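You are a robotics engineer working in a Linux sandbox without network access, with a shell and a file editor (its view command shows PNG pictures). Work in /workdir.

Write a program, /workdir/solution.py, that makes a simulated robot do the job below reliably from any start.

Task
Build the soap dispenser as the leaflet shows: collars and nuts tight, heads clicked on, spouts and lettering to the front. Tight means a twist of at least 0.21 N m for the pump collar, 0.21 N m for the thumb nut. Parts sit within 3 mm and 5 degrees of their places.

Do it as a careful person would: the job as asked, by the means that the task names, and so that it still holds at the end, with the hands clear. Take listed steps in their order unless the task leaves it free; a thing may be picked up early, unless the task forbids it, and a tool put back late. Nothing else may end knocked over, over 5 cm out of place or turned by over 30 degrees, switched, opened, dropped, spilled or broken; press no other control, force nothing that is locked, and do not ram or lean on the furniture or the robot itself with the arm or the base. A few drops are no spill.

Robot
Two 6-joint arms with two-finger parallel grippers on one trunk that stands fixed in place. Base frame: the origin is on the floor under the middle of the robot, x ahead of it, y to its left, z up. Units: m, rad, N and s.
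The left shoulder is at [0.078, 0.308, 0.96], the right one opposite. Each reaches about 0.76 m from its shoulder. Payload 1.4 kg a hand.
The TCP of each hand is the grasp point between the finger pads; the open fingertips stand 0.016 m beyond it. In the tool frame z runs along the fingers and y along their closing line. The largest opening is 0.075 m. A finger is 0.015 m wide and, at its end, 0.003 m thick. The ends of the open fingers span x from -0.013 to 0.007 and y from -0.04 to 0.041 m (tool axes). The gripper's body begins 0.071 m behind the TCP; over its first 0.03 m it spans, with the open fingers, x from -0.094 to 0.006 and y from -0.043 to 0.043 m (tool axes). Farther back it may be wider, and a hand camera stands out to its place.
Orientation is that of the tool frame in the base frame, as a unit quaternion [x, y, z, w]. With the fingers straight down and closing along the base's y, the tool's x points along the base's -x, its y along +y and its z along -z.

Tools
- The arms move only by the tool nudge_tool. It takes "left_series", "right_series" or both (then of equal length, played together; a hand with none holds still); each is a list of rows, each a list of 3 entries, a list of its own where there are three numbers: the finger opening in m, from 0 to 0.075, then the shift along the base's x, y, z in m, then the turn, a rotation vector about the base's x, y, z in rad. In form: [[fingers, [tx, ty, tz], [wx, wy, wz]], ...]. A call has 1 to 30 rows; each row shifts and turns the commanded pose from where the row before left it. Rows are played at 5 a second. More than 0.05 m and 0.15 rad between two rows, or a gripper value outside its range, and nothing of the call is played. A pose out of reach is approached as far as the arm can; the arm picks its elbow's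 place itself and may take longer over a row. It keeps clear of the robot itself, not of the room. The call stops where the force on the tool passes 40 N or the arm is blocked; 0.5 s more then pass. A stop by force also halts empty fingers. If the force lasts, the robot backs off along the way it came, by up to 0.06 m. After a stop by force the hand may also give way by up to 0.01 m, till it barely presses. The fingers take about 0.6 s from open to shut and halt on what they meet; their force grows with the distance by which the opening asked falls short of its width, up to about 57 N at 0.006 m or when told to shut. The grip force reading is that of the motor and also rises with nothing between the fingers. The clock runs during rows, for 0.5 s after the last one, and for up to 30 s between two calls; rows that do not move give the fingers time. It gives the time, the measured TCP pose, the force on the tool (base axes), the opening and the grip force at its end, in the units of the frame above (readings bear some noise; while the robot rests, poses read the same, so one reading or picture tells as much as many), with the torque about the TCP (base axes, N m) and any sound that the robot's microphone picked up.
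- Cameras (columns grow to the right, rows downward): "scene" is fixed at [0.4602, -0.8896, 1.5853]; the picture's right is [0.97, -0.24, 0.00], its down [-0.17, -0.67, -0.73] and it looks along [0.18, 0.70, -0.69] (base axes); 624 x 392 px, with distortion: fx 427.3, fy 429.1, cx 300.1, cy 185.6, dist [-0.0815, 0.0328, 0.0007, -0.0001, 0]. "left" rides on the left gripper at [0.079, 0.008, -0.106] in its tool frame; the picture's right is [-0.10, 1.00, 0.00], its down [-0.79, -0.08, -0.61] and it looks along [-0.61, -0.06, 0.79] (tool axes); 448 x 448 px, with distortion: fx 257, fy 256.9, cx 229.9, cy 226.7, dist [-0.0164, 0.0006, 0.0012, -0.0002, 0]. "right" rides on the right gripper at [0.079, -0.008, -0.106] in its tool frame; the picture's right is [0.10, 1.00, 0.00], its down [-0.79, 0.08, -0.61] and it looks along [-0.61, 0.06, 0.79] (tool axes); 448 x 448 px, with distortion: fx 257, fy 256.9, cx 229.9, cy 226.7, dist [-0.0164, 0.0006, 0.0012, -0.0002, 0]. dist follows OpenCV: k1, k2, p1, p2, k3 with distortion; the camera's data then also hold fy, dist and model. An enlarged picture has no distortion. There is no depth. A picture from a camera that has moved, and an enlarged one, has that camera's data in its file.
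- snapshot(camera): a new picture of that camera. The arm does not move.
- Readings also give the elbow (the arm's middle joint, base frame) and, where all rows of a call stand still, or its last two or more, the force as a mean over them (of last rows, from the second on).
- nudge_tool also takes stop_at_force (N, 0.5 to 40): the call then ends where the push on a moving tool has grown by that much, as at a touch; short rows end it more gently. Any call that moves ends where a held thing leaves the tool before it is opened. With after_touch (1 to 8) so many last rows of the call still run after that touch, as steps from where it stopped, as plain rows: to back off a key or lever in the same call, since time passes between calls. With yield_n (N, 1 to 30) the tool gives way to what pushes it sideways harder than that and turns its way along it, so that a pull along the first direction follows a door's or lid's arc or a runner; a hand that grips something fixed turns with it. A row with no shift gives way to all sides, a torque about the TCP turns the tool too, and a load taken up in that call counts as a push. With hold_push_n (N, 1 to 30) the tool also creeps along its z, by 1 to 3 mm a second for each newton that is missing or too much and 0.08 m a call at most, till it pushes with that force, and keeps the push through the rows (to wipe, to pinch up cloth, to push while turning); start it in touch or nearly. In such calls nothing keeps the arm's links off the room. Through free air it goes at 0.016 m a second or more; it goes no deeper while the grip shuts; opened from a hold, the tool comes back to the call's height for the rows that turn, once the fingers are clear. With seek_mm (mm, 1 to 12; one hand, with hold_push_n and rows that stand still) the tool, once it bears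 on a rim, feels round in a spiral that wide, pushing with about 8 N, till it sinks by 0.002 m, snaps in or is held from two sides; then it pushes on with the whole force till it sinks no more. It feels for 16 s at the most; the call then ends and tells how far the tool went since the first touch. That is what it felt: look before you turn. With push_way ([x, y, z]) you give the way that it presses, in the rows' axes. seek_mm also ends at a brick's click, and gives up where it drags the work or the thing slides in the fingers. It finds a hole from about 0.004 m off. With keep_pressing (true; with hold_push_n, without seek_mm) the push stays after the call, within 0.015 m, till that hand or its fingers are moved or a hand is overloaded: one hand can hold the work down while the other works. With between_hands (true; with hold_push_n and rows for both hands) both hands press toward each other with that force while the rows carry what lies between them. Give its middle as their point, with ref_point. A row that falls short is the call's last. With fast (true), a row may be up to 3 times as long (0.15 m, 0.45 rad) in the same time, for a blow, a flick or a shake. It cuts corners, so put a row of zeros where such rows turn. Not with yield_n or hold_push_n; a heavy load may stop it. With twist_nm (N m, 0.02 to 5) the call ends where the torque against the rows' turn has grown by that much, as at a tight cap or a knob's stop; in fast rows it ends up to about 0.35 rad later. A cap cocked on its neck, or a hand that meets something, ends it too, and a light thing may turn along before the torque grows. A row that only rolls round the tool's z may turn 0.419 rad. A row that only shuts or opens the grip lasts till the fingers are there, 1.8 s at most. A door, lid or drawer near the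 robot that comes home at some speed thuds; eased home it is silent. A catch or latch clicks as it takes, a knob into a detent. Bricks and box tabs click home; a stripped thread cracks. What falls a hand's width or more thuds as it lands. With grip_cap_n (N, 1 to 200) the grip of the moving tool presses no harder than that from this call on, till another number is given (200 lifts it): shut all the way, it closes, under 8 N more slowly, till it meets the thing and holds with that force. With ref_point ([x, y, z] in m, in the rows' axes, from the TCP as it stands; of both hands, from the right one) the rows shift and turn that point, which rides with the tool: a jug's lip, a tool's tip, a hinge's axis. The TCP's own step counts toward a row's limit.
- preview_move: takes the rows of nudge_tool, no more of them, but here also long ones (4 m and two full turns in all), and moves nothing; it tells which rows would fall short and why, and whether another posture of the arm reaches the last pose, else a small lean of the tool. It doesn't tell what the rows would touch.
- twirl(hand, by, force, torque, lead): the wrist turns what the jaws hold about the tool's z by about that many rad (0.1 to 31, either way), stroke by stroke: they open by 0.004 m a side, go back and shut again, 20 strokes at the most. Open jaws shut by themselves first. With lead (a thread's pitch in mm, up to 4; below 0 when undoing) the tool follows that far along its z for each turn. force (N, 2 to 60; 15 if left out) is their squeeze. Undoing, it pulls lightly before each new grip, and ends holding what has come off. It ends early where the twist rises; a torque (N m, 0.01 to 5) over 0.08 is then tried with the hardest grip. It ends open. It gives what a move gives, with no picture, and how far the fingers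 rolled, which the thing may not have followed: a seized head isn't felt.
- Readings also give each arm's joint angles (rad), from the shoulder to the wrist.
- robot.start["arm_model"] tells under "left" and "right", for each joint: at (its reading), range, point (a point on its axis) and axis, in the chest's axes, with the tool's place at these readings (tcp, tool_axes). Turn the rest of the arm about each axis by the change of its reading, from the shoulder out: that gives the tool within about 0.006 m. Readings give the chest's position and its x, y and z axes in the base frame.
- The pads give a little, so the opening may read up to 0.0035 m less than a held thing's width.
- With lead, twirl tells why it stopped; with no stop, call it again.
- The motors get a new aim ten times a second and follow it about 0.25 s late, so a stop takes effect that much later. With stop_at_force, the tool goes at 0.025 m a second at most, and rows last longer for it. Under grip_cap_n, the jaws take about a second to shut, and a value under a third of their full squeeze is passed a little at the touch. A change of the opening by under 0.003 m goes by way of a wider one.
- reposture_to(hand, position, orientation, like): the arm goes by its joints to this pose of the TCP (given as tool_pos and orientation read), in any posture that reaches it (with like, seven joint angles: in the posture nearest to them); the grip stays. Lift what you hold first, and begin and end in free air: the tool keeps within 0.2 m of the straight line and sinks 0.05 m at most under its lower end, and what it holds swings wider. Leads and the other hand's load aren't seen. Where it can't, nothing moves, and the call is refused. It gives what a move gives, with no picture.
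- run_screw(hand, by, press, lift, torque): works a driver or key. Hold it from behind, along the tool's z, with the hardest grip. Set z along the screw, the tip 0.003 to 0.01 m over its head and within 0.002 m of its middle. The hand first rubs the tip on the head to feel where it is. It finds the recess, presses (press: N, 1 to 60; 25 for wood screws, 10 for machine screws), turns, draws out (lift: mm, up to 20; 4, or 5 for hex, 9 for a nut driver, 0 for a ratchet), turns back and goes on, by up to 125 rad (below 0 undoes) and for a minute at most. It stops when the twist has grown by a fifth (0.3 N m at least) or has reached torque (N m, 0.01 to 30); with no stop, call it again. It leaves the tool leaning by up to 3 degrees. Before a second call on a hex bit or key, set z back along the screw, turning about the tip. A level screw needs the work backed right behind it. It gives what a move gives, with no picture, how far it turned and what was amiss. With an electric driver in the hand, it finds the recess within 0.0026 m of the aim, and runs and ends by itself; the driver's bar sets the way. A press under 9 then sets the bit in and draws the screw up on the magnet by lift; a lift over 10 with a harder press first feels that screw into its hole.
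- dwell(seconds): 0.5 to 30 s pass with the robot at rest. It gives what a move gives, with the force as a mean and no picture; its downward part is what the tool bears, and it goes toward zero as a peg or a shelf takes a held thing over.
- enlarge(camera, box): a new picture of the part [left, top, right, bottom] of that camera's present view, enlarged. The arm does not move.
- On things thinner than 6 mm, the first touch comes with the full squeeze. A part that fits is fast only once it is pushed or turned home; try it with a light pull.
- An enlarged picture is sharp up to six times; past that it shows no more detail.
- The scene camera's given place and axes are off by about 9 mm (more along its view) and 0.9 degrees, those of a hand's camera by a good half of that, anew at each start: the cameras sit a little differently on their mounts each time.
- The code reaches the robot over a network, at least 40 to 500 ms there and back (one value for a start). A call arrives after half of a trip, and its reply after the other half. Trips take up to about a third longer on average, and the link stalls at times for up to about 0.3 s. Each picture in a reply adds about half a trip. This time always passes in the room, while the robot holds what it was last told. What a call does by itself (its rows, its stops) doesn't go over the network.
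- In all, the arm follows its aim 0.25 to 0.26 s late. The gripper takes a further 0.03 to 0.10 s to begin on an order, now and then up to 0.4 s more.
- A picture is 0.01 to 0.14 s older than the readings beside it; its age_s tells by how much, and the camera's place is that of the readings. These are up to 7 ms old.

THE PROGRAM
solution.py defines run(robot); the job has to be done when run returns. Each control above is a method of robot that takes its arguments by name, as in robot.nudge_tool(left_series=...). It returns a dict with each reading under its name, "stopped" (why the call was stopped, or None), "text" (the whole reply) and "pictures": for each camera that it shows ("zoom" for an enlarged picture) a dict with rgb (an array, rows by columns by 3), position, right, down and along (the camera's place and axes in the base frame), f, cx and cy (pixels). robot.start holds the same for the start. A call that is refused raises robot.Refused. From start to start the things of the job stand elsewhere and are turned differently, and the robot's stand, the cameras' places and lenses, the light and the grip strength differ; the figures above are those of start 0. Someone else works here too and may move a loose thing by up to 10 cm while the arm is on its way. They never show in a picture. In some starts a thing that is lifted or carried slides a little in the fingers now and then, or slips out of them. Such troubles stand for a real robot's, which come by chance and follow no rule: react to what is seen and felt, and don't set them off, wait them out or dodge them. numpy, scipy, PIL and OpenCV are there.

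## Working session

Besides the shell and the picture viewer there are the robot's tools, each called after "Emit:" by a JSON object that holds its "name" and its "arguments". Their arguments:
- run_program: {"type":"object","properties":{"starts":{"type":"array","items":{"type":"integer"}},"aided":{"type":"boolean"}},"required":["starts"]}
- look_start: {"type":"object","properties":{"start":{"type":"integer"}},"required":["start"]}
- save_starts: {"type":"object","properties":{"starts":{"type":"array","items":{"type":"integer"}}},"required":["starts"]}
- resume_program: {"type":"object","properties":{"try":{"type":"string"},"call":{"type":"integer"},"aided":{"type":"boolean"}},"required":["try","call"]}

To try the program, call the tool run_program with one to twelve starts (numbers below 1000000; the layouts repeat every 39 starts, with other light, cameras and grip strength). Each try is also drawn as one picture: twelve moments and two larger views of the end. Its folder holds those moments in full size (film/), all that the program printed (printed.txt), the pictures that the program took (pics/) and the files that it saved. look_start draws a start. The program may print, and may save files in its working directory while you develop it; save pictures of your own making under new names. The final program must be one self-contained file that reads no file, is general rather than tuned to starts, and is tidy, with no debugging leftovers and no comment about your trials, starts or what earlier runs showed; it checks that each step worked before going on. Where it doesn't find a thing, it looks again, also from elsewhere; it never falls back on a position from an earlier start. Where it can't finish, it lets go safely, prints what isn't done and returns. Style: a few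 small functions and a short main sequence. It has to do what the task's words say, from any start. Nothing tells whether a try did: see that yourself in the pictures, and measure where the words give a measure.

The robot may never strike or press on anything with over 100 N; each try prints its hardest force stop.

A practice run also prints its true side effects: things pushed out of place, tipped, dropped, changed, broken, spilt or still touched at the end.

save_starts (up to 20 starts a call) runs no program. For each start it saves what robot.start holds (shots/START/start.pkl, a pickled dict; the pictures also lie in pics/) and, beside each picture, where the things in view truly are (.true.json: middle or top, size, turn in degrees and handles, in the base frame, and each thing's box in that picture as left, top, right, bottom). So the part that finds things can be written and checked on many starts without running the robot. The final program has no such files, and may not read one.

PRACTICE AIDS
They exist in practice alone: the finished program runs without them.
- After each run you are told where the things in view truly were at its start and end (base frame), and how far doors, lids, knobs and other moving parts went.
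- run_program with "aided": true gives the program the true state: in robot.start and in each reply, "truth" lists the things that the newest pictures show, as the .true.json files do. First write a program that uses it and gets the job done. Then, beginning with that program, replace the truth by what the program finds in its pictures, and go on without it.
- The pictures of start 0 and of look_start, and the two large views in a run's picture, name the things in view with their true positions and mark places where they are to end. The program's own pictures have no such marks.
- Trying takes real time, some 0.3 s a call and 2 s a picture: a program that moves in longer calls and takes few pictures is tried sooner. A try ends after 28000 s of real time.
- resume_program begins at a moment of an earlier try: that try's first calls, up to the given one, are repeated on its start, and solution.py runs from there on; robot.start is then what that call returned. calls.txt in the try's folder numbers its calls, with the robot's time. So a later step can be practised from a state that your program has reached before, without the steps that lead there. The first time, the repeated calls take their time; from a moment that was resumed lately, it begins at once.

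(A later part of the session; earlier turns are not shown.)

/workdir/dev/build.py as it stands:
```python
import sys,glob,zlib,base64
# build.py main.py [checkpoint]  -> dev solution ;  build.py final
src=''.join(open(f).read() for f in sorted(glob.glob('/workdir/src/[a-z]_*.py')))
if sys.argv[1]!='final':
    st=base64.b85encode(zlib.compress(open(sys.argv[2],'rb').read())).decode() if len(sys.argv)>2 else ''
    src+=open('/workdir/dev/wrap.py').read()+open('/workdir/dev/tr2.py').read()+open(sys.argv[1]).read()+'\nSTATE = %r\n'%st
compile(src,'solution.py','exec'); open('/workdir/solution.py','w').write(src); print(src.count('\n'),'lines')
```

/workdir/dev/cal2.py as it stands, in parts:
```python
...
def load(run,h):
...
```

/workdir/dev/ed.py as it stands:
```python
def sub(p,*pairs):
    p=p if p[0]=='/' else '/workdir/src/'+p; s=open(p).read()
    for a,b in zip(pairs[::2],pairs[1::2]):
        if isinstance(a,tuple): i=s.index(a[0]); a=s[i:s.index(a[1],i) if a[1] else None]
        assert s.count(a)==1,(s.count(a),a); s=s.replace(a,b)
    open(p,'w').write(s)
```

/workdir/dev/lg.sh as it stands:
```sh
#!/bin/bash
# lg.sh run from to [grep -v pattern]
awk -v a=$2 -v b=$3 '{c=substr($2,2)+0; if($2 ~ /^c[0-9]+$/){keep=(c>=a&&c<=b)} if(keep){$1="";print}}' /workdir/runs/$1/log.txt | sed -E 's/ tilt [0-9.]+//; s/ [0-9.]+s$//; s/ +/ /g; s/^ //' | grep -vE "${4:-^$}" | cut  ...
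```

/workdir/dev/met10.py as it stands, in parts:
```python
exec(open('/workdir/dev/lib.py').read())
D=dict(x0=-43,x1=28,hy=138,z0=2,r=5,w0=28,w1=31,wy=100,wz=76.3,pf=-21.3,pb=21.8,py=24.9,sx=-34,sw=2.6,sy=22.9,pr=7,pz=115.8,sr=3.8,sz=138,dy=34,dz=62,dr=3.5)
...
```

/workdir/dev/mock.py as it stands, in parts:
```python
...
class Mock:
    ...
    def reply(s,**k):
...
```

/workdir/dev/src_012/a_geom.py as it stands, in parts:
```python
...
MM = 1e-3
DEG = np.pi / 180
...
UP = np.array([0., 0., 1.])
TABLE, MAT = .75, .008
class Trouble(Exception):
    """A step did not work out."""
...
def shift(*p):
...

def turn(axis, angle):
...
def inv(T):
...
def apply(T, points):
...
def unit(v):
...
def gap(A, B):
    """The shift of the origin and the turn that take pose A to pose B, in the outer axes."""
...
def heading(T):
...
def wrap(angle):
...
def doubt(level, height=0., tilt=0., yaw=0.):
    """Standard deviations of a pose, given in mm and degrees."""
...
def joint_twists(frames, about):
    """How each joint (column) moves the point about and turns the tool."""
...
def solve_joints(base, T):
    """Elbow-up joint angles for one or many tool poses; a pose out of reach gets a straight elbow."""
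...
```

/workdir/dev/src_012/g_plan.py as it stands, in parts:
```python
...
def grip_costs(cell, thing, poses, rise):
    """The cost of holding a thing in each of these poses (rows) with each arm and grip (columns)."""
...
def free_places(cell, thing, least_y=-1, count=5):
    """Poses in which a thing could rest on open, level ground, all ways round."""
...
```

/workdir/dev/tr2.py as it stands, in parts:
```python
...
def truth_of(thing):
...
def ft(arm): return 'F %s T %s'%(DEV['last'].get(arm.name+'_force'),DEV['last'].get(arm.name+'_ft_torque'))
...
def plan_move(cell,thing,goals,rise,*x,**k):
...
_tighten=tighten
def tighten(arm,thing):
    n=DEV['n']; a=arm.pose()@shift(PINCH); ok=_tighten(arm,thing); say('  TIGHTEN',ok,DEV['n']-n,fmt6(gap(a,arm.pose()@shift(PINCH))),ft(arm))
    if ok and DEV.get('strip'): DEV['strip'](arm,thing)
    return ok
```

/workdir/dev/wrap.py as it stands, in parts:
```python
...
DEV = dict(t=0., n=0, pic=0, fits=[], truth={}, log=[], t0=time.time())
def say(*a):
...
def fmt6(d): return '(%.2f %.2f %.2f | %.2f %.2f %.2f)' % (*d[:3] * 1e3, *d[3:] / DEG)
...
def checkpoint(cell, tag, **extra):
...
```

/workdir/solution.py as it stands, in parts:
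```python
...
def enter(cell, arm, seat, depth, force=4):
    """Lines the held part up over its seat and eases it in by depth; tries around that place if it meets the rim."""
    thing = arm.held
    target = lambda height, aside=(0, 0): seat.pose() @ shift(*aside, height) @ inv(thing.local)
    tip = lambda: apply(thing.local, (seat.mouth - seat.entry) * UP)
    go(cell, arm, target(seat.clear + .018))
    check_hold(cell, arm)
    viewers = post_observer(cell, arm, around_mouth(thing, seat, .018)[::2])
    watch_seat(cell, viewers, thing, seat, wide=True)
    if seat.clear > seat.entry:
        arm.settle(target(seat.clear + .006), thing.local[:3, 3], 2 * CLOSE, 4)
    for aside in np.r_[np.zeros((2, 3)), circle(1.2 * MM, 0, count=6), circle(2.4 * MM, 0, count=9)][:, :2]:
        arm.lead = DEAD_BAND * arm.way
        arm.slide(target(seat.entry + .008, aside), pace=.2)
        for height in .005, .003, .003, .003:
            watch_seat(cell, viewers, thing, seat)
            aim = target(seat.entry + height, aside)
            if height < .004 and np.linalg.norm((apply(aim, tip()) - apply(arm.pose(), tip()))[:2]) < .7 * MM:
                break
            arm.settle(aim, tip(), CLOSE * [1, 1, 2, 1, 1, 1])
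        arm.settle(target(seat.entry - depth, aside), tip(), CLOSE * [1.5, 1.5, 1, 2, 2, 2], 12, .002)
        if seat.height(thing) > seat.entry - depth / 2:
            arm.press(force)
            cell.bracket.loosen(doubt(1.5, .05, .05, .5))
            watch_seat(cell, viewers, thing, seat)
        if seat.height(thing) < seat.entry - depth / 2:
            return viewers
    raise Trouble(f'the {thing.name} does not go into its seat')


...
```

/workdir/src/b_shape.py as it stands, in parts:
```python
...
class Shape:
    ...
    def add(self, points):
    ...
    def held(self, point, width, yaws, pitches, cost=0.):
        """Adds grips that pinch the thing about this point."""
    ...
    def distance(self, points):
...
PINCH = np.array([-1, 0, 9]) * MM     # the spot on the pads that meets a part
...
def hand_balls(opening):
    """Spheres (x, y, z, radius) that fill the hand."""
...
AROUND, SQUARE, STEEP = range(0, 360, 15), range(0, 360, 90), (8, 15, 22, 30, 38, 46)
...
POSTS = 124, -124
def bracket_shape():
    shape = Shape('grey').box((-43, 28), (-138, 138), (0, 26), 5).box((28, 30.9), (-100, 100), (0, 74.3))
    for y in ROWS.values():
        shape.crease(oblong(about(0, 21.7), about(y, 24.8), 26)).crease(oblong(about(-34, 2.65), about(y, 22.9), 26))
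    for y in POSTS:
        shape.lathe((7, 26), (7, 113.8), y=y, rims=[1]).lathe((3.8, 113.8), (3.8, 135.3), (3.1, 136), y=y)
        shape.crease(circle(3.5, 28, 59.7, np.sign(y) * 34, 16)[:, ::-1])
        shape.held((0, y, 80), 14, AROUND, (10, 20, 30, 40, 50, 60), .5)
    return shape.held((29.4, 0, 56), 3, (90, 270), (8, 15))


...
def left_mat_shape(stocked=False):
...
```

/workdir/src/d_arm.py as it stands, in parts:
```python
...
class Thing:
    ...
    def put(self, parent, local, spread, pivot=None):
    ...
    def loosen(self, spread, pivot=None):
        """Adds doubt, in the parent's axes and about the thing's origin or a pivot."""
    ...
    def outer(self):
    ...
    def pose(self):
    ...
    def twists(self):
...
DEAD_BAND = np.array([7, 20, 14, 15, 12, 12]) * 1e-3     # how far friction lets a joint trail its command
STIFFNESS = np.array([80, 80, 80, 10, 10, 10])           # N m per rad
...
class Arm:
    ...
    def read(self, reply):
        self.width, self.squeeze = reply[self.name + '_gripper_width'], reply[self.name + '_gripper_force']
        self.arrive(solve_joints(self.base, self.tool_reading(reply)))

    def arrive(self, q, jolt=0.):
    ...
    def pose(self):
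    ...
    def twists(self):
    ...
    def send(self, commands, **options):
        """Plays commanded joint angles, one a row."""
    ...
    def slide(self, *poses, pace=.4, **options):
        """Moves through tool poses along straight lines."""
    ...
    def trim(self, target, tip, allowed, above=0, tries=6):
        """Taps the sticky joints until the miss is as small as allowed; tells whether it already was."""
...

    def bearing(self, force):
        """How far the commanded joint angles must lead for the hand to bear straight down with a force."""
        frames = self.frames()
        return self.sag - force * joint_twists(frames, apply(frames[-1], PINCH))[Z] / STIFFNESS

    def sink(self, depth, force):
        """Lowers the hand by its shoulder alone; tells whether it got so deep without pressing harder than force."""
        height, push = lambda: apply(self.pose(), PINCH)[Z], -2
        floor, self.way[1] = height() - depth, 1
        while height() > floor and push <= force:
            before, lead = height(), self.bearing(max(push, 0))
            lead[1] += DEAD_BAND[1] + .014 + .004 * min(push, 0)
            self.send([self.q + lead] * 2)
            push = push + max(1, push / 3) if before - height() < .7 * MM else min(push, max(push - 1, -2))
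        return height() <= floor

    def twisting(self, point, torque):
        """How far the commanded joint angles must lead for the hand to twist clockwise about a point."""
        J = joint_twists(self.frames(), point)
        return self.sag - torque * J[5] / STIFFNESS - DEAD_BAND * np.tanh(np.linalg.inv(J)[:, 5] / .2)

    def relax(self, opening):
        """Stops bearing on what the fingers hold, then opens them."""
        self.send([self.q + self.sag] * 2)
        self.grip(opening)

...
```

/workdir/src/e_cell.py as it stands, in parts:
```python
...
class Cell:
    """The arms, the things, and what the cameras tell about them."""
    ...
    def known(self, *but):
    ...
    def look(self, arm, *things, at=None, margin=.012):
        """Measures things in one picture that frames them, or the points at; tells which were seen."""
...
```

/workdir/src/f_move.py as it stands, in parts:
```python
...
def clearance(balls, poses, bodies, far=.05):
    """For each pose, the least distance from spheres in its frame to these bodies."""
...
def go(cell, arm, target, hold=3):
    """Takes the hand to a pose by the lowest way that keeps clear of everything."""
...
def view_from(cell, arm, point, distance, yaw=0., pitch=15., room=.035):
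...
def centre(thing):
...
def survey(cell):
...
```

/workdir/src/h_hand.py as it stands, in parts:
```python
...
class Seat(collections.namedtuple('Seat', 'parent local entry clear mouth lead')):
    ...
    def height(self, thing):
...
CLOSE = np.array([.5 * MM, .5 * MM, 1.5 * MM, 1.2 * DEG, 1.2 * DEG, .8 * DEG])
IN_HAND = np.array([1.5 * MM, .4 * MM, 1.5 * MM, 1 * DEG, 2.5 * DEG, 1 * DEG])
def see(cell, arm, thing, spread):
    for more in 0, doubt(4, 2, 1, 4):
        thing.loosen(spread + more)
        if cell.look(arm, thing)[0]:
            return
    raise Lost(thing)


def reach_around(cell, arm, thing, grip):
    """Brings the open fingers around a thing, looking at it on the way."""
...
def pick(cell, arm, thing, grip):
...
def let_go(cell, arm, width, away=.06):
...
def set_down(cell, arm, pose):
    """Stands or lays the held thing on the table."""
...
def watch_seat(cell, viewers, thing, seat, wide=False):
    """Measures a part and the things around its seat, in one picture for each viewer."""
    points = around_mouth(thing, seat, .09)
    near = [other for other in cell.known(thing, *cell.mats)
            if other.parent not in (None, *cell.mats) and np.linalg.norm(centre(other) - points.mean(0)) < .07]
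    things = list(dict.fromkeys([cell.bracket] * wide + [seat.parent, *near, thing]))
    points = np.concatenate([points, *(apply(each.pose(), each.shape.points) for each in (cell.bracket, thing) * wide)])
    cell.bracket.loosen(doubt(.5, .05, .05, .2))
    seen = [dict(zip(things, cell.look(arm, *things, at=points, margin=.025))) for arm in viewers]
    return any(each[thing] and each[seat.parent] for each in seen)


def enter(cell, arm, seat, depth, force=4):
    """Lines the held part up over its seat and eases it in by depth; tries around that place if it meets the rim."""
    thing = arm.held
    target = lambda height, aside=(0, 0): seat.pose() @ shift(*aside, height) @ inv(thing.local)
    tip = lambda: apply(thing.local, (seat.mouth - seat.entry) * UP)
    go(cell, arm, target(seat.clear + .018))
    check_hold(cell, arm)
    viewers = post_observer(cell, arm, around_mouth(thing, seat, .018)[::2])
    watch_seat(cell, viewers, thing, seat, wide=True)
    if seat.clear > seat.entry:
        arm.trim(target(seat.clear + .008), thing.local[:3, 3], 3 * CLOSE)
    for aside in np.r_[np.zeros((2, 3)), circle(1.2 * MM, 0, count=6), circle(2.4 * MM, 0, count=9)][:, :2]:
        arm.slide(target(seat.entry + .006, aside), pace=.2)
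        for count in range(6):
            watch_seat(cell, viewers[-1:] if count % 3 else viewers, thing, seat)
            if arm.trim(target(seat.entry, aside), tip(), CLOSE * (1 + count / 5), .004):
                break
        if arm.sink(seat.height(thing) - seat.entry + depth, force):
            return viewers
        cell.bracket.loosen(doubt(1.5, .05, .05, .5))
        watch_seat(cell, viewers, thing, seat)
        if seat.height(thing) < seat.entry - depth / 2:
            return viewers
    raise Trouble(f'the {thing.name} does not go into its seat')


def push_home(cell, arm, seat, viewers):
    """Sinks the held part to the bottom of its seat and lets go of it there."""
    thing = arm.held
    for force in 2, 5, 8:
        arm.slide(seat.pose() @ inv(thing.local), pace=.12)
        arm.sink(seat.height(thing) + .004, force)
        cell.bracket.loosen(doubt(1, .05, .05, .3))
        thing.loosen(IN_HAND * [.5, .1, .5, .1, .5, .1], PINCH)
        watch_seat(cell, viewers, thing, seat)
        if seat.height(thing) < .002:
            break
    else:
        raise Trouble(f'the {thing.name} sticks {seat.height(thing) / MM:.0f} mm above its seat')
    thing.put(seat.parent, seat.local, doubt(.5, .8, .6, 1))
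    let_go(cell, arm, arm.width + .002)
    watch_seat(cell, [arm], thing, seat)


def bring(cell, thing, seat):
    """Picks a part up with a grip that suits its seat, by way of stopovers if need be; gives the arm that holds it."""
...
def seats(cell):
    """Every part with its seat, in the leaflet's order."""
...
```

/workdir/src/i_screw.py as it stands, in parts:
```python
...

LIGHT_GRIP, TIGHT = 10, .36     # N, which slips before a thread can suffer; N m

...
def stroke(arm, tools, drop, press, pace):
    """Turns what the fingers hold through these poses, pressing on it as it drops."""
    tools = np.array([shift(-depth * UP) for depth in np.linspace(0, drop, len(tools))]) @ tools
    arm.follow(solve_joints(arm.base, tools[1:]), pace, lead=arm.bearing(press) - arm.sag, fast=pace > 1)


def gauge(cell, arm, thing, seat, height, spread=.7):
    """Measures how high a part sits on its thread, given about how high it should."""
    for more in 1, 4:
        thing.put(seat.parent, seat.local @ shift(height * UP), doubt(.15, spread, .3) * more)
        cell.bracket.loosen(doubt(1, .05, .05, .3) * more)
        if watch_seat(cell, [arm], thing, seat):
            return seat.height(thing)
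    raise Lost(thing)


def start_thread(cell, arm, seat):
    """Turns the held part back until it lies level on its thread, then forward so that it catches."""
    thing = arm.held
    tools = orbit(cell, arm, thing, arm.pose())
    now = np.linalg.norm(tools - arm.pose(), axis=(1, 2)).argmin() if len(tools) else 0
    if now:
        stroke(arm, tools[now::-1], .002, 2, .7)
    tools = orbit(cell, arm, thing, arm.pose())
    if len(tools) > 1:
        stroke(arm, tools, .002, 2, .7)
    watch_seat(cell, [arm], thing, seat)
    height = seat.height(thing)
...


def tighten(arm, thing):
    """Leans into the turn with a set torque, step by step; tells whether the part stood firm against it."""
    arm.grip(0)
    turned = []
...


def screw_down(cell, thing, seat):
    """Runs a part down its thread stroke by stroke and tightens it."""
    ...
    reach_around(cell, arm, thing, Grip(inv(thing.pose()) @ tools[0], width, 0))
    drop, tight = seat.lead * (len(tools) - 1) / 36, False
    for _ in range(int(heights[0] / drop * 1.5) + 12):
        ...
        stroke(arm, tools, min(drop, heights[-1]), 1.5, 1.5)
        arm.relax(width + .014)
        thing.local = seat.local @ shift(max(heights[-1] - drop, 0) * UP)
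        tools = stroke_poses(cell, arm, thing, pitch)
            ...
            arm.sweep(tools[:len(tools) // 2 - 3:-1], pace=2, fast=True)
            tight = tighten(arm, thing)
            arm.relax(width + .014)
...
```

```bash
cd /workdir && bash dev/lg.sh 018_start7 585 800 ' fit |CHECK|grip' 200
```

```text
c585 start_thread right
c586 stroke right 8 miss (0.61 -1.10 -11.00 | -1.15 0.40 0.33) F [-8.9, -6.4, 2.4] T [-0.05, -0.06, -0.1]
c587 stroke right 13 miss (-1.11 1.88 -0.99 | 0.66 0.82 0.27) F [-5.2, -10.8, -0.2] T [0.09, 0.05, 0.12]
c588 SEAT collar 1 True (-1.0 0.5 17.9 | -1.0 -2.1 -50.9) sd [0.5 0.5 0.4] true [435. 85. 890.] yaw -104
c588 let_go right
c593 SEAT collar 1 True (-0.0 0.1 10.2 | 0.0 -0.0 0.0) sd [0.2 0.1 0.3] true [436. 84. 884.] yaw -105
c593 screw_down collar 1
c600 trim 2 (-0.33 0.72 -2.08 | 0.09 -0.27 -1.27) -> (0.96 0.78 -1.24 | -0.49 0.07 -0.78)
c602 stroke left 21 miss (1.85 0.56 -0.93 | 0.28 -0.64 -0.78) F [-7.4, 3.6, -0.1] T [-0.04, -0.04, 0.11]
c606 SEAT collar 1 True (-0.2 0.0 8.5 | -0.0 -0.2 0.0) sd [0.1 0.2 0.3] true [435. 84. 883.] yaw 58
c606 trim 0 (-0.25 0.10 -0.03 | 0.13 -0.08 -0.30)
c608 stroke left 21 miss (1.42 -0.07 -0.41 | 0.10 -0.68 -0.55) F [-7.6, 3.4, -0.5] T [0.03, -0.06, 0.1]
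c612 SEAT collar 1 True (-0.1 0.0 7.0 | -0.0 -0.1 0.0) sd [0.1 0.2 0.3] true [435. 83. 881.] yaw -142
c612 trim 0 (-0.61 -0.90 0.67 | 0.14 -0.11 0.09)
c614 stroke left 21 miss (1.95 0.50 0.30 | 0.24 -0.76 -0.74) F [-7.5, 3.3, -1.1] T [-0.01, -0.08, 0.11]
c618 SEAT collar 1 True (-0.1 0.0 5.4 | -0.0 -0.1 -0.0) sd [0.1 0.2 0.3] true [435. 84. 879.] yaw 19
c618 trim 0 (-1.61 1.67 -0.75 | 0.15 0.06 -0.36)
c620 stroke left 21 miss (1.24 -1.21 0.21 | 0.13 -0.41 -0.37) F [-8.0, 3.6, -0.1] T [-0.01, -0.02, 0.08]
c624 SEAT collar 1 True (-0.1 -0.0 3.5 | -0.0 -0.1 -0.0) sd [0.1 0.2 0.3] true [435. 83. 878.] yaw -180
c624 trim 0 (-1.18 0.07 -0.17 | 0.07 -0.15 -0.06)
c626 stroke left 21 miss (1.32 -0.01 0.79 | 0.12 -0.82 -0.83) F [-7.4, 3.1, -0.1] T [0.01, 0.0, 0.14]
c630 SEAT collar 1 True (0.0 0.0 2.1 | 0.0 0.0 -0.0) sd [0.1 0.2 0.3] true [435. 83. 876.] yaw -17
c630 trim 0 (-1.90 -1.04 1.61 | 0.08 -0.20 0.11)
c632 stroke left 21 miss (1.90 1.14 1.37 | 0.39 -1.14 -1.81) F [-7.7, 2.9, 0.3] T [-0.04, -0.07, 0.26]
c655 TIGHTEN True 20 (-0.51 -0.92 -0.11 | -0.07 0.29 -6.41) F [0.0, 0.2, -0.3] T [0.06, -0.01, 0.34]
c656 TORQUE0 true [435. 84. 876.] yaw -120 true [435. 84. 818.] yaw 82 tilt 0 true [422. 17. 818.] yaw -96 tilt 0
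c657 tq 0.45 d 0.3 F [0.3, -1.6, -0.4] T [0.06, -0.01, 0.39]
c658 tq 0.45 d 0.2 F [0.6, -0.2, 0.9] T [0.05, -0.03, 0.35]
c659 tq 0.45 d 0.4 F [0.5, -0.7, -0.5] T [0.04, -0.01, 0.43]
c660 tq 0.45 d 0.3 F [-0.8, -1.0, -0.3] T [0.05, -0.01, 0.44]
c661 tq 0.45 d 0.1 F [-0.7, 0.8, -0.2] T [0.02, -0.03, 0.44]
c662 TORQUE 0.45 (0.19 -0.72 -0.04 | -0.02 0.07 -1.55) true [435. 84. 876.] yaw -122 true [435. 84. 818.] yaw 82 tilt 0 true [422. 17. 818.] yaw -96 tilt 0
c663 tq 0.6 d 0.5 F [0.3, -0.7, -0.3] T [0.06, -0.02, 0.54]
c664 tq 0.6 d 0.5 F [-0.1, -0.5, -0.2] T [0.06, -0.01, 0.54]
c665 tq 0.6 d 0.3 F [0.3, 0.2, -0.2] T [0.04, -0.03, 0.54]
c666 tq 0.6 d 0.4 F [-0.5, 0.1, -0.6] T [0.04, -0.1, 0.5]
c667 tq 0.6 d 0.3 F [-0.2, -0.3, -0.1] T [0.08, -0.08, 0.55]
c668 tq 0.6 d 0.4 F [0.6, 0.0, 1.1] T [0.07, -0.06, 0.54]
c669 tq 0.6 d 0.2 F [0.7, -0.6, 0.5] T [0.07, -0.02, 0.54]
c670 tq 0.6 d 0.4 F [-1.3, -0.8, 0.6] T [0.04, -0.03, 0.53]
c671 TORQUE 0.6 (0.29 -1.08 -0.04 | -0.00 0.05 -4.45) true [435. 84. 876.] yaw -125 true [435. 84. 818.] yaw 82 tilt 0 true [422. 17. 818.] yaw -96 tilt 0
c672 tq 0.8 d 0.5 F [-1.8, 0.6, 0.0] T [0.08, -0.04, 0.7]
c673 tq 0.8 d 0.5 F [-0.6, 0.4, 0.0] T [0.07, 0.0, 0.71]
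c674 tq 0.8 d 0.5 F [-2.4, 0.2, -0.4] T [0.06, -0.02, 0.7]
c675 tq 0.8 d 0.5 F [-1.3, 1.4, 0.1] T [0.02, -0.07, 0.75]
c676 tq 0.8 d 0.4 F [0.5, -1.0, -0.6] T [0.05, 0.02, 0.72]
c677 tq 0.8 d 0.5 F [0.1, -0.1, -1.2] T [0.03, -0.07, 0.69]
c678 tq 0.8 d 0.3 F [0.1, 0.0, 0.8] T [0.05, -0.01, 0.71]
c679 tq 0.8 d 0.4 F [1.4, -1.4, -0.1] T [0.06, -0.04, 0.72]
c680 TORQUE 0.8 (0.10 -1.28 0.03 | 0.00 0.07 -7.99) true [435. 84. 876.] yaw -128 true [435. 84. 818.] yaw 82 tilt 0 true [422. 17. 818.] yaw -96 tilt 0
c681 tq 1.1 d 1.1 F [0.3, -0.7, -1.1] T [0.06, -0.04, 0.95]
c682 tq 1.1 d 0.7 F [0.5, -0.9, -0.1] T [0.06, -0.02, 1.0]
c683 tq 1.1 d 0.7 F [0.9, -0.7, 0.0] T [0.07, -0.01, 0.98]
c684 tq 1.1 d 0.6 F [-1.0, 0.9, -0.3] T [0.05, -0.01, 0.99]
c685 tq 1.1 d 0.6 F [-1.4, 0.1, -0.3] T [-0.01, -0.09, 0.97]
c686 tq 1.1 d 0.6 F [-1.6, 1.0, -0.1] T [0.06, -0.09, 1.01]
c687 tq 1.1 d 0.5 F [-2.4, 1.4, -0.7] T [0.07, -0.06, 0.99]
c688 tq 1.1 d 0.5 F [-2.7, 0.1, -0.8] T [0.06, -0.08, 1.03]
c689 TORQUE 1.1 (0.08 -1.70 0.18 | -0.02 0.05 -13.34) true [436. 84. 876.] yaw -133 true [435. 84. 818.] yaw 82 tilt 0 true [422. 17. 818.] yaw -96 tilt 0
c690 tq 1.5 d 1.8 F [-2.1, 1.4, -0.1] T [0.05, -0.05, 1.18]
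c691 tq 1.5 d 1.6 F [-1.7, 1.3, -0.2] T [0.02, 0.08, 1.22]
c692 tq 1.5 d 1.4 F [-1.3, 0.9, 0.2] T [-0.01, 0.04, 1.22]
c693 tq 1.5 d 2.3 F [-0.8, 1.3, 0.8] T [0.06, 0.27, 1.07]
c694 tq 1.5 d 2.2 F [0.1, -0.1, 1.0] T [0.05, 0.16, 1.13]
c695 tq 1.5 d 2.4 F [1.8, -0.2, 0.1] T [0.04, 0.18, 1.08]
c696 tq 1.5 d 2.4 F [0.4, 0.8, -2.6] T [0.06, 0.23, 1.07]
c697 tq 1.5 d 2.7 F [0.4, -0.1, -1.1] T [0.02, 0.15, 1.03]
c698 TORQUE 1.5 (16.39 -12.13 2.25 | -1.19 -4.46 -30.17) true [452. 74. 878.] yaw -149 true [455. 73. 820.] yaw 72 tilt 3 true [432. 10. 819.] yaw -106 tilt 2
c701 SEAT collar 1 False (-0.0 -0.0 0.4 | 0.0 0.0 0.0) sd [0.2 0.2 0.7] true [459. 73. 875.] yaw -147
c702 SEAT collar 1 False (-0.0 -0.0 0.4 | 0.0 0.0 0.0) sd [0.6 0.6 2.8] true [459. 73. 875.] yaw -147
c702 TROUBLE in screw_down lost sight of the collar 1
c702 Traceback (most recent call last):
"solution.py", line 1780, in run
state)

"solution.py", line 1836, in dev_main
screw_down(cell,thing,seat)

"solution.py", line 1770, in g
return f(*a, **k)

"solution.py", line 1685, in screw_down
arm, thing, seat, max(heights[-1] - drop, 0)))

"solution.py", line 1632, in gauge
Lost(thing)
lost sight of the collar 1
```

```bash
cd /workdir
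cat > src/j_clear.py <<'EOF'


# ---------------------------------------------------------------- bringing the bracket within reach of both hands

TRAIL = .26     # a bracket dragged by one post trails like a cart with wheels this far behind it


def best_spot(cell):
    """Where the bracket is best built on (x, y, yaw): between the mats, near the table's edge, facing the robot."""
    x, y, _ = cell.mats[1].pose()[:3, 3]
    return np.array([max(x - .205, .39), np.clip(-.02, y + .275, y + .31), 0])


def misplacement(spots, best):
    """Below 1 where the bracket stands well enough."""
    off = spots - best
    off[..., 2] = wrap(off[..., 2])
    return abs(off / [.055, .045, 18 * DEG]).max(-1)


def spot_of(thing):
    return np.r_[thing.pose()[:2, 3], heading(thing.pose())]


def dragged(spots, post, way, length):
    """Where the bracket ends if a post is drawn along a line, at the angle way to the line from the other post."""
    outward = spots[..., 2] + np.sign(post) * np.pi / 2
    left = 2 * np.arctan(np.tan(way / 2) * np.exp(-length / TRAIL))
    place = (spots[..., 0] + 1j * spots[..., 1] + abs(post) * np.exp(1j * outward)
             + np.exp(1j * (outward + way)) * (length - abs(post) * np.exp(-1j * left)))
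    return np.stack([place.real, place.imag, spots[..., 2] + way - left], -1)


def floor_plan(cell):
    """A function that tells how much room the bracket has at spots."""
    grid = np.moveaxis(np.mgrid[.1:.9:.004, -.5:.5:.004, :1], 0, -1)[:, :, 0] + UP * (TABLE + .004)
    room = np.min([thing.shape.distance(apply(inv(thing.pose()), grid)) for thing in cell.known(cell.bracket)], 0)
    local = apply(inv(cell.mats[1].pose()), grid)
    room = np.min([room, cell.room.distance(local + .1 * UP), local[..., X] + .31], 0)
    rim = np.add.outer([-.043, .031], 1j * np.linspace(-.137, .137, 8)).ravel()

    def room_at(spots):
        points = spots[..., :1] + 1j * spots[..., 1:2] + rim * np.exp(1j * spots[..., 2:])
        cells = (np.stack([points.real, points.imag], -1) - grid[0, 0, :2]) / .004 + .5
        rows, columns = np.moveaxis(np.clip(cells.astype(int), 0, np.array(room.shape) - 1), -1, 0)
        return room[rows, columns].min(-1)
    return room_at


def plan_drags(cell, first_drags):
    """Of the first drags (post, way, length) that a hand can make, the one that starts the shortest series."""
    room_at, best, spots, firsts, costs = floor_plan(cell), best_spot(cell), spot_of(cell.bracket)[None], None, np.zeros(1)
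    drags = np.array(np.meshgrid(np.array(POSTS) * MM, np.arange(-120, 121, 15) * DEG, np.arange(.02, .17, .02), indexing='ij'))
    margin = min(room_at(spots)[0] - .004, .008)
    for _ in range(9):
        ends = dragged(spots[:, None, None, None], *drags)
        post = ends[..., :2] + drags[0, ..., None] * np.stack([-np.sin(ends[..., 2]), np.cos(ends[..., 2])], -1)
        reach = np.min([np.linalg.norm(post - arm.base[:2], axis=-1) for arm in cell.arms], 0)
        room = np.minimum.accumulate(room_at(ends), -1)
        free = (room > margin) & (np.maximum.accumulate(reach, -1) < .68)
        parents, *which = np.nonzero(free if firsts is not None else free & first_drags(drags, ends[0], free[0]))
        if not len(parents):
            break
        spots, made = ends[(parents, *which)], drags[(slice(None), *which)].T
        firsts = made if firsts is None else firsts[parents]
        costs = costs[parents] + np.maximum(.025 - room[(parents, *which)], 0) * 15 + abs(made[:, 1]) ** 4 / 100
        off = misplacement(spots, best)
        if off.min() < .6:
            return firsts[np.where(off < .6, costs + off, np.inf).argmin()]
        order = np.argsort(costs + abs(wrap(spots[:, 2])) / .6 + np.linalg.norm(spots[:, :2] - best[:2], axis=1) / .12)
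        kept = order[np.sort(np.unique((spots[order] // [.015, .015, .1]) @ [1, 1e3, 1e6], return_index=True)[1])[:250]]
        spots, firsts, costs = spots[kept], firsts[kept], costs[kept]
    raise Trouble('there is no room to turn the bracket round')


def post_shift(bracket, post, way, length):
    return length * (bracket.pose() @ turn(Z, np.sign(post) * np.pi / 2 + way))[:3, X]


def drag_costs(cell, drags):
    """The cost of each drag (rows) with each arm and grip (columns)."""
    bracket = cell.bracket
    tools, start = np.array([grip.tool for grip in bracket.shape.grips]), bracket.pose()
    costs = grip_costs(cell, bracket, np.array([start] + [shift(post_shift(bracket, *drag)) @ start for drag in drags]), 0)
    costs = costs[0] + costs[1:]
    for row, drag, (x, y, yaw) in zip(costs, drags, dragged(spot_of(bracket), *drags.T)):
        end = inv(shift(x, y, TABLE) @ turn(Z, yaw)) @ shift(post_shift(bracket, *drag)) @ start
        fits = (tools[:, Y, 3] * drag[0] > 0) & (clearance(hand_balls(.024), end @ tools, [(bracket.shape, np.eye(4))]) > 0)
        row[~np.tile(fits, 2)] = np.inf
    return costs


def drag(cell, post, way, length):
    bracket = cell.bracket
    side, index = divmod(drag_costs(cell, np.array([[post, way, length]])).argmin(), len(bracket.shape.grips))
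    arm, grip = cell.arms[side], bracket.shape.grips[index]
    reach_around(cell, arm, bracket, grip)
    arm.grip(0, 20)
    start, step, pull = arm.pose(), post_shift(bracket, post, way, length), 3 + 3 * abs(np.cos(way))
    for _ in range(4):
        arm.slide(shift(step) @ start, pace=.25, lead=arm.pushing(pull * unit(step)))
        short = length - unit(step) @ (arm.pose() - start)[:3, 3]
        if short < .008:
            break
        pull = min(pull + short / .008, 11)
    x, y, yaw = dragged(spot_of(bracket), post, way, length - short)
    bracket.put(None, shift(x, y, TABLE) @ turn(Z, yaw), doubt(5, .5, .2, 7), apply(arm.pose(), PINCH))
    let_go(cell, arm, grip.width + .012, .1)
    view_from(cell, arm, centre(bracket), .33, 0, 20)
    see(cell, arm, bracket, doubt(2, .2, .1, 1))


def park(cell, thing):
    """Stands a thing beside the left mat, out of the way."""
    final = False
    while not final:
        places = free_places(cell, thing, .55)
        arm, grip, end, final = plan_move(cell, thing, places[places[:, Z, Z] > .9], .02)
        pick(cell, arm, thing, grip)
        set_down(cell, arm, end)


def make_room(cell):
    """Clears the refills from around the bracket and drags it to where both hands can work on it."""
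    bracket, placed = cell.bracket, lambda: misplacement(spot_of(cell.bracket), best_spot(cell)) < 1
    for refill in sorted(cell.refills, key=lambda refill: -centre(refill)[Y]):
        near = bracket.shape.distance(apply(inv(bracket.pose()), centre(refill))) < .13
        if apply(inv(cell.mats[1].pose()), centre(refill))[Y] < .49 and (near or not placed()):
            park(cell, refill)

    def first_drags(drags, ends, free):
        free = free.copy()
        free[free] = drag_costs(cell, drags[:, free].T).min(1) < 25
        return free

    for _ in range(14):
        if placed():
            return
        drag(cell, *plan_drags(cell, first_drags))
    raise Trouble('the bracket does not come round')
EOF
python3 - <<'EOF'
exec(open('/workdir/dev/ed.py').read())
sub('d_arm.py',("    def bearing(self, force):","    def sink"),'''    def pushing(self, force):
        """How far the commanded joint angles must lead for the fingers to push with a force."""
        frames = self.frames()
        return force @ joint_twists(frames, apply(frames[-1], PINCH))[:3] / STIFFNESS

''',"before, lead = height(), self.bearing(max(push, 0))","before, lead = height(), self.sag + self.pushing(-max(push, 0) * UP)",
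("    def twisting(","    def relax"),"",
"        self.width, self.squeeze = reply[self.name + '_gripper_width'], reply[self.name + '_gripper_force']\n",
"        self.width, self.squeeze = reply[self.name + '_gripper_width'], reply[self.name + '_gripper_force']\n        self.twist = reply[self.name + '_ft_torque'][Z]\n")
sub('i_screw.py',"LIGHT_GRIP, TIGHT = 10, .36     # N, which slips before a thread can suffer; N m","LIGHT_GRIP = 10     # N; it slips before a thread can suffer\nTIGHT = .4          # N m beyond the joints' friction",
"lead=arm.bearing(press) - arm.sag","lead=arm.pushing(-press * UP)",
("def tighten(","def screw_down"),'''def tighten(arm, thing, friction):
    """Turns a part on in small steps with the hardest grip; tells whether that took the twist of a tight one."""
    arm.grip(0)
    step = shift(centre(thing)) @ turn(Z, -3 * DEG) @ shift(-centre(thing))
    for count in range(18):
        arm.send([solve_joints(arm.base, step @ arm.command)] * 2)
        if arm.twist > friction + TIGHT or (count > 4 and arm.twist < friction + .08):
            break
    return arm.twist > friction + TIGHT


''',"drop, tight = seat.lead * (len(tools) - 1) / 36, False","drop, twists, tight = seat.lead * (len(tools) - 1) / 36, [.1], False",
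"        arm.relax(width + .014)\n        thing.local","        twists.append(arm.twist)\n        arm.relax(width + .014)\n        thing.local",
"tight = tighten(arm, thing)","tight = tighten(arm, thing, np.clip(np.median(twists), .08, .25))",
"doubt(.15, spread, .3) * more)","doubt(.15 * more, spread * more, .3 * more ** 2))",
"def start_thread(cell, arm, seat):","def start_thread(cell, arm, seat, viewers):","    watch_seat(cell, [arm], thing, seat)\n    height = seat.height(thing)","    watch_seat(cell, viewers, thing, seat)\n    height = seat.height(thing)")
sub('b_shape.py',"""        shape.held((0, y, 80), 14, AROUND, (10, 20, 30, 40, 50, 60), .5)
    return shape.held((29.4, 0, 56), 3, (90, 270), (8, 15))""","""    for y in POSTS:
        shape.held((0, y, 62), 14, range(0, 360, 20), (25, 38, 50, 62))
    return shape""")
sub('h_hand.py',"doubt(4, 2, 1, 4):","doubt(4, 2, 4, 4):")
sub('/workdir/dev/tr2.py',"def tighten(arm,thing):","def tighten(arm,thing,f):","_tighten(arm,thing);","_tighten(arm,thing,f);","say('  TIGHTEN',ok,","say('  TIGHTEN',ok,f,")
EOF
cat > dev/t3.py <<'EOF'
# offline test of the drag planner on the known layouts
import os; os.environ['SRC']='a-j'
exec(open('/workdir/dev/lib.py').read())
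import json
class R: pass
def fake(k):
    r=R(); r.start=pickle.load(open(f'/workdir/shots/{k}/start.pkl','rb')); return Cell(r)
L={0:(.645,-.385,.604,-.10,-4),1:(.545,-.385,.375,-.098,165),2:(.495,-.385,.416,-.08,-5),3:(.595,-.335,.511,-.04,-28),4:(.495,-.285,.413,.017,170),5:(.545,-.335,.421,-.10,-73),6:(.645,-.385,.57,-.098,15),7:(.645,-.285,.422,.017,-6),8:(.545,-.235,.424,.036,119),9:(.545,-.285,.422,-.02,117),10:(.595,-.385,.404,-.077,-16),11:(.595,-.385,.529,-.079,7),12:(.495,-.385,.444,-.091,-4),13:(.645,-.335,.531,-.07,60),14:(.545,-.335,.431,-.037,122),15:(.545,-.235,.444,.054,15),16:(.645,-.435,.446,-.145,14),17:(.495,-.435,.372,-.148,-81),18:(.495,-.435,.414,-.134,-2),19:(.595,-.285,.478,-.043,120)}
rng=np.random.default_rng(0)
for k in map(int,sys.argv[1:]):
    c=fake(k); X0,Y0,x,y,yaw=L[k]; d=doubt(1,1,1,1)
    c.mats[1].put(None,shift(X0,Y0,.758),d); c.mats[0].put(None,shift(X0-.192,Y0+.61,.758),d); c.mats[0].shape=left_mat_shape()
    c.bar.put(c.mats[0],shift(0,0,.008),d)
    c.bracket.put(None,shift(x,y,.75)@turn(Z,yaw*DEG)@shift(.006,0,0),d); out=[]; t=time.time()
    def drag(cell,post,way,length):
        costs=drag_costs(cell,np.array([[post,way,length]])); side,i=divmod(costs.argmin(),len(cell.bracket.shape.grips))
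        s=dragged(spot_of(cell.bracket),post,way+rng.normal()*.08,length+rng.normal()*.005); s[2]+=rng.normal()*.03
        cell.bracket.put(None,shift(s[0],s[1],.75)@turn(Z,s[2]),d); out.append('%s%+d/%d/%d c%.0f r%.0f'%('LR'[side],np.sign(post),way/DEG,length*1e3,costs.min(),floor_plan(cell)(s)*1e3))
    c.refills=[]
    try: make_room(c)
    except Trouble as e: out.append(str(e))
    print(k,out,'end',(spot_of(c.bracket)-best_spot(c))*[1e3,1e3,1/DEG],'%.0fs'%(time.time()-t))
EOF
timeout 550 python3 dev/t3.py 0 1 3 5 13 19
```

```text
0 ['R-1/-90/160 c0 r21', 'L+1/105/160 c1 r31'] end [-1.62 -9.18 -1.15] 3s
1 ['R-1/-90/139 c0 r16', 'L+1/-90/139 c0 r29', 'R-1/-105/160 c0 r-3', 'L+1/-119/160 c0 r32', 'R-1/-119/160 c0 r27'] end [-20.24  -6.7    0.22] 10s
3 ['R-1/-59/60 c0 r23', 'L+1/105/160 c0 r36'] end [  4.36 -12.9   -3.28] 3s
5 ['R+1/105/160 c0 r25', 'R-1/105/100 c0 r23'] end [ 45.77 -26.42 -17.2 ] 4s
13 ['L+1/-90/80 c0 r33', 'R-1/-119/160 c1 r13'] end [14.29  6.28 11.38] 3s
19 ['R+1/-105/160 c0 r11', 'R-1/-75/139 c1 r14', 'L+1/-75/120 c0 r23', 'R-1/-105/160 c0 r-3'] end [ 35.36 -17.82   7.86] 6s
```

```bash
cd /workdir && python3 - <<'EOF'
exec(open('/workdir/dev/ed.py').read())
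sub('h_hand.py',"""    seen = [dict(zip(things, cell.look(arm, *things, at=points, margin=.025))) for arm in viewers]
""","""    spots = [points]
    if thing is cell.bar and not wide:
        spots = [apply(seat.pose(), [(0, y * MM, z) for z in (-.02, .035)]) for y in POSTS]
    seen = [dict(zip(things, cell.look(arm, *things, at=spot, margin=.025))) for arm in viewers for spot in spots]
""",
"""    go(cell, arm, target(seat.clear + .018))
""","""    close = CLOSE * ([1, 1, 1, .5, .5, .3] if thing is cell.bar else 1)
    go(cell, arm, target(seat.clear + .018))
""","""        arm.slide(target(seat.entry + .006, aside), pace=.2)
        for count in range(6):
            watch_seat(cell, viewers[-1:] if count % 3 else viewers, thing, seat)
            if arm.trim(target(seat.entry, aside), tip(), CLOSE * (1 + count / 5), .004):
                break
""","""        arm.slide(target(seat.entry + .008, aside), pace=.2)
        for count in range(6):
            watch_seat(cell, viewers[-1:] if count % 3 and thing is not cell.bar else viewers, thing, seat)
            if seat.height(thing) < seat.entry + .0015:
                arm.slide(target(seat.entry + .008, aside), pace=.2)
            if arm.trim(target(seat.entry, aside), tip(), close * (1 + count / 5) * [1, 1, 1.5, 1, 1, 1], .004):
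                break
""")
EOF
cat > dev/m5.py <<'EOF'
def click_on(cell,arm,seat,viewers):
    thing=arm.held
    for force in 2,4,6,9,12,16,20,25,30:
        for k in range(2):
            a=arm.pose()@shift(PINCH); lead=arm.sag+arm.pushing(-force*UP); lead[1]+=DEAD_BAND[1]
            r=arm.send([arm.q+lead]*2); say('  press',force,fmt6(gap(a,arm.pose()@shift(PINCH))),ft(arm))
        thing.loosen(IN_HAND*[.5,.1,.5,.1,.5,.1],PINCH); seat.parent.loosen(doubt(.05,1,0,0)); watch_seat(cell,viewers[:1],thing,seat); say(truth_of(seat.parent))
        if 'click' in str(DEV['log'][-14:]): break
    thing.put(seat.parent,seat.local,doubt(.3,2,.6,2)); let_go(cell,arm,arm.width+.002); watch_seat(cell,viewers,thing,seat)
def assemble(cell,thing,seat):
    arm=bring(cell,thing,seat); checkpoint(cell,'held '+thing.name)
    viewers=enter(cell,arm,seat,.002 if seat.lead else .003 if thing in cell.heads else .005)
    if seat.lead: start_thread(cell,arm,seat,viewers); screw_down(cell,thing,seat)
    elif thing in cell.heads: click_on(cell,arm,seat,viewers)
    else: push_home(cell,arm,seat,viewers)
    checkpoint(cell,thing.name)
def dev_main(cell,state):
    if not state: survey(cell); checkpoint(cell,'survey')
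    yaw=spot_of(cell.bracket)[2]/DEG; say('SPOT',spot_of(cell.bracket)*[1e3,1e3,1/DEG],best_spot(cell)*1e3)
    make_room(cell); checkpoint(cell,'room'); plan=seats(cell)
    if abs(yaw+6)<4 or abs(yaw-60)<10: things=[cell.bar,cell.nuts[0]]
    elif abs(yaw)>100: things=[]
    else:
        k=int(np.argmin([np.linalg.norm(centre(r)-cell.left.base)+abs(r.pose()[Z,Z]-1) for r in cell.refills])); things=[cell.refills[k],cell.inserts[k],cell.collars[k],cell.heads[k]]
    for thing in things: assemble(cell,thing,plan[thing])
_drag=drag
def drag(cell,*a):
    want=dragged(spot_of(cell.bracket),*a); say('DRAG',np.array(a)*[1e3,1/DEG,1e3]); _drag(cell,*a); say('DRAGGED',spot_of(cell.bracket)*[1e3,1e3,1/DEG],'wanted',want*[1e3,1e3,1/DEG])
_slide=Arm.slide
def slide(s,*p,**k):
    _slide(s,*p,**k)
    if 'lead' in k: say('  pull miss',fmt6(gap(s.pose(),p[-1])),ft(s))
Arm.slide=slide
EOF
python3 dev/build.py dev/m5.py
```

```text
2003 lines
```

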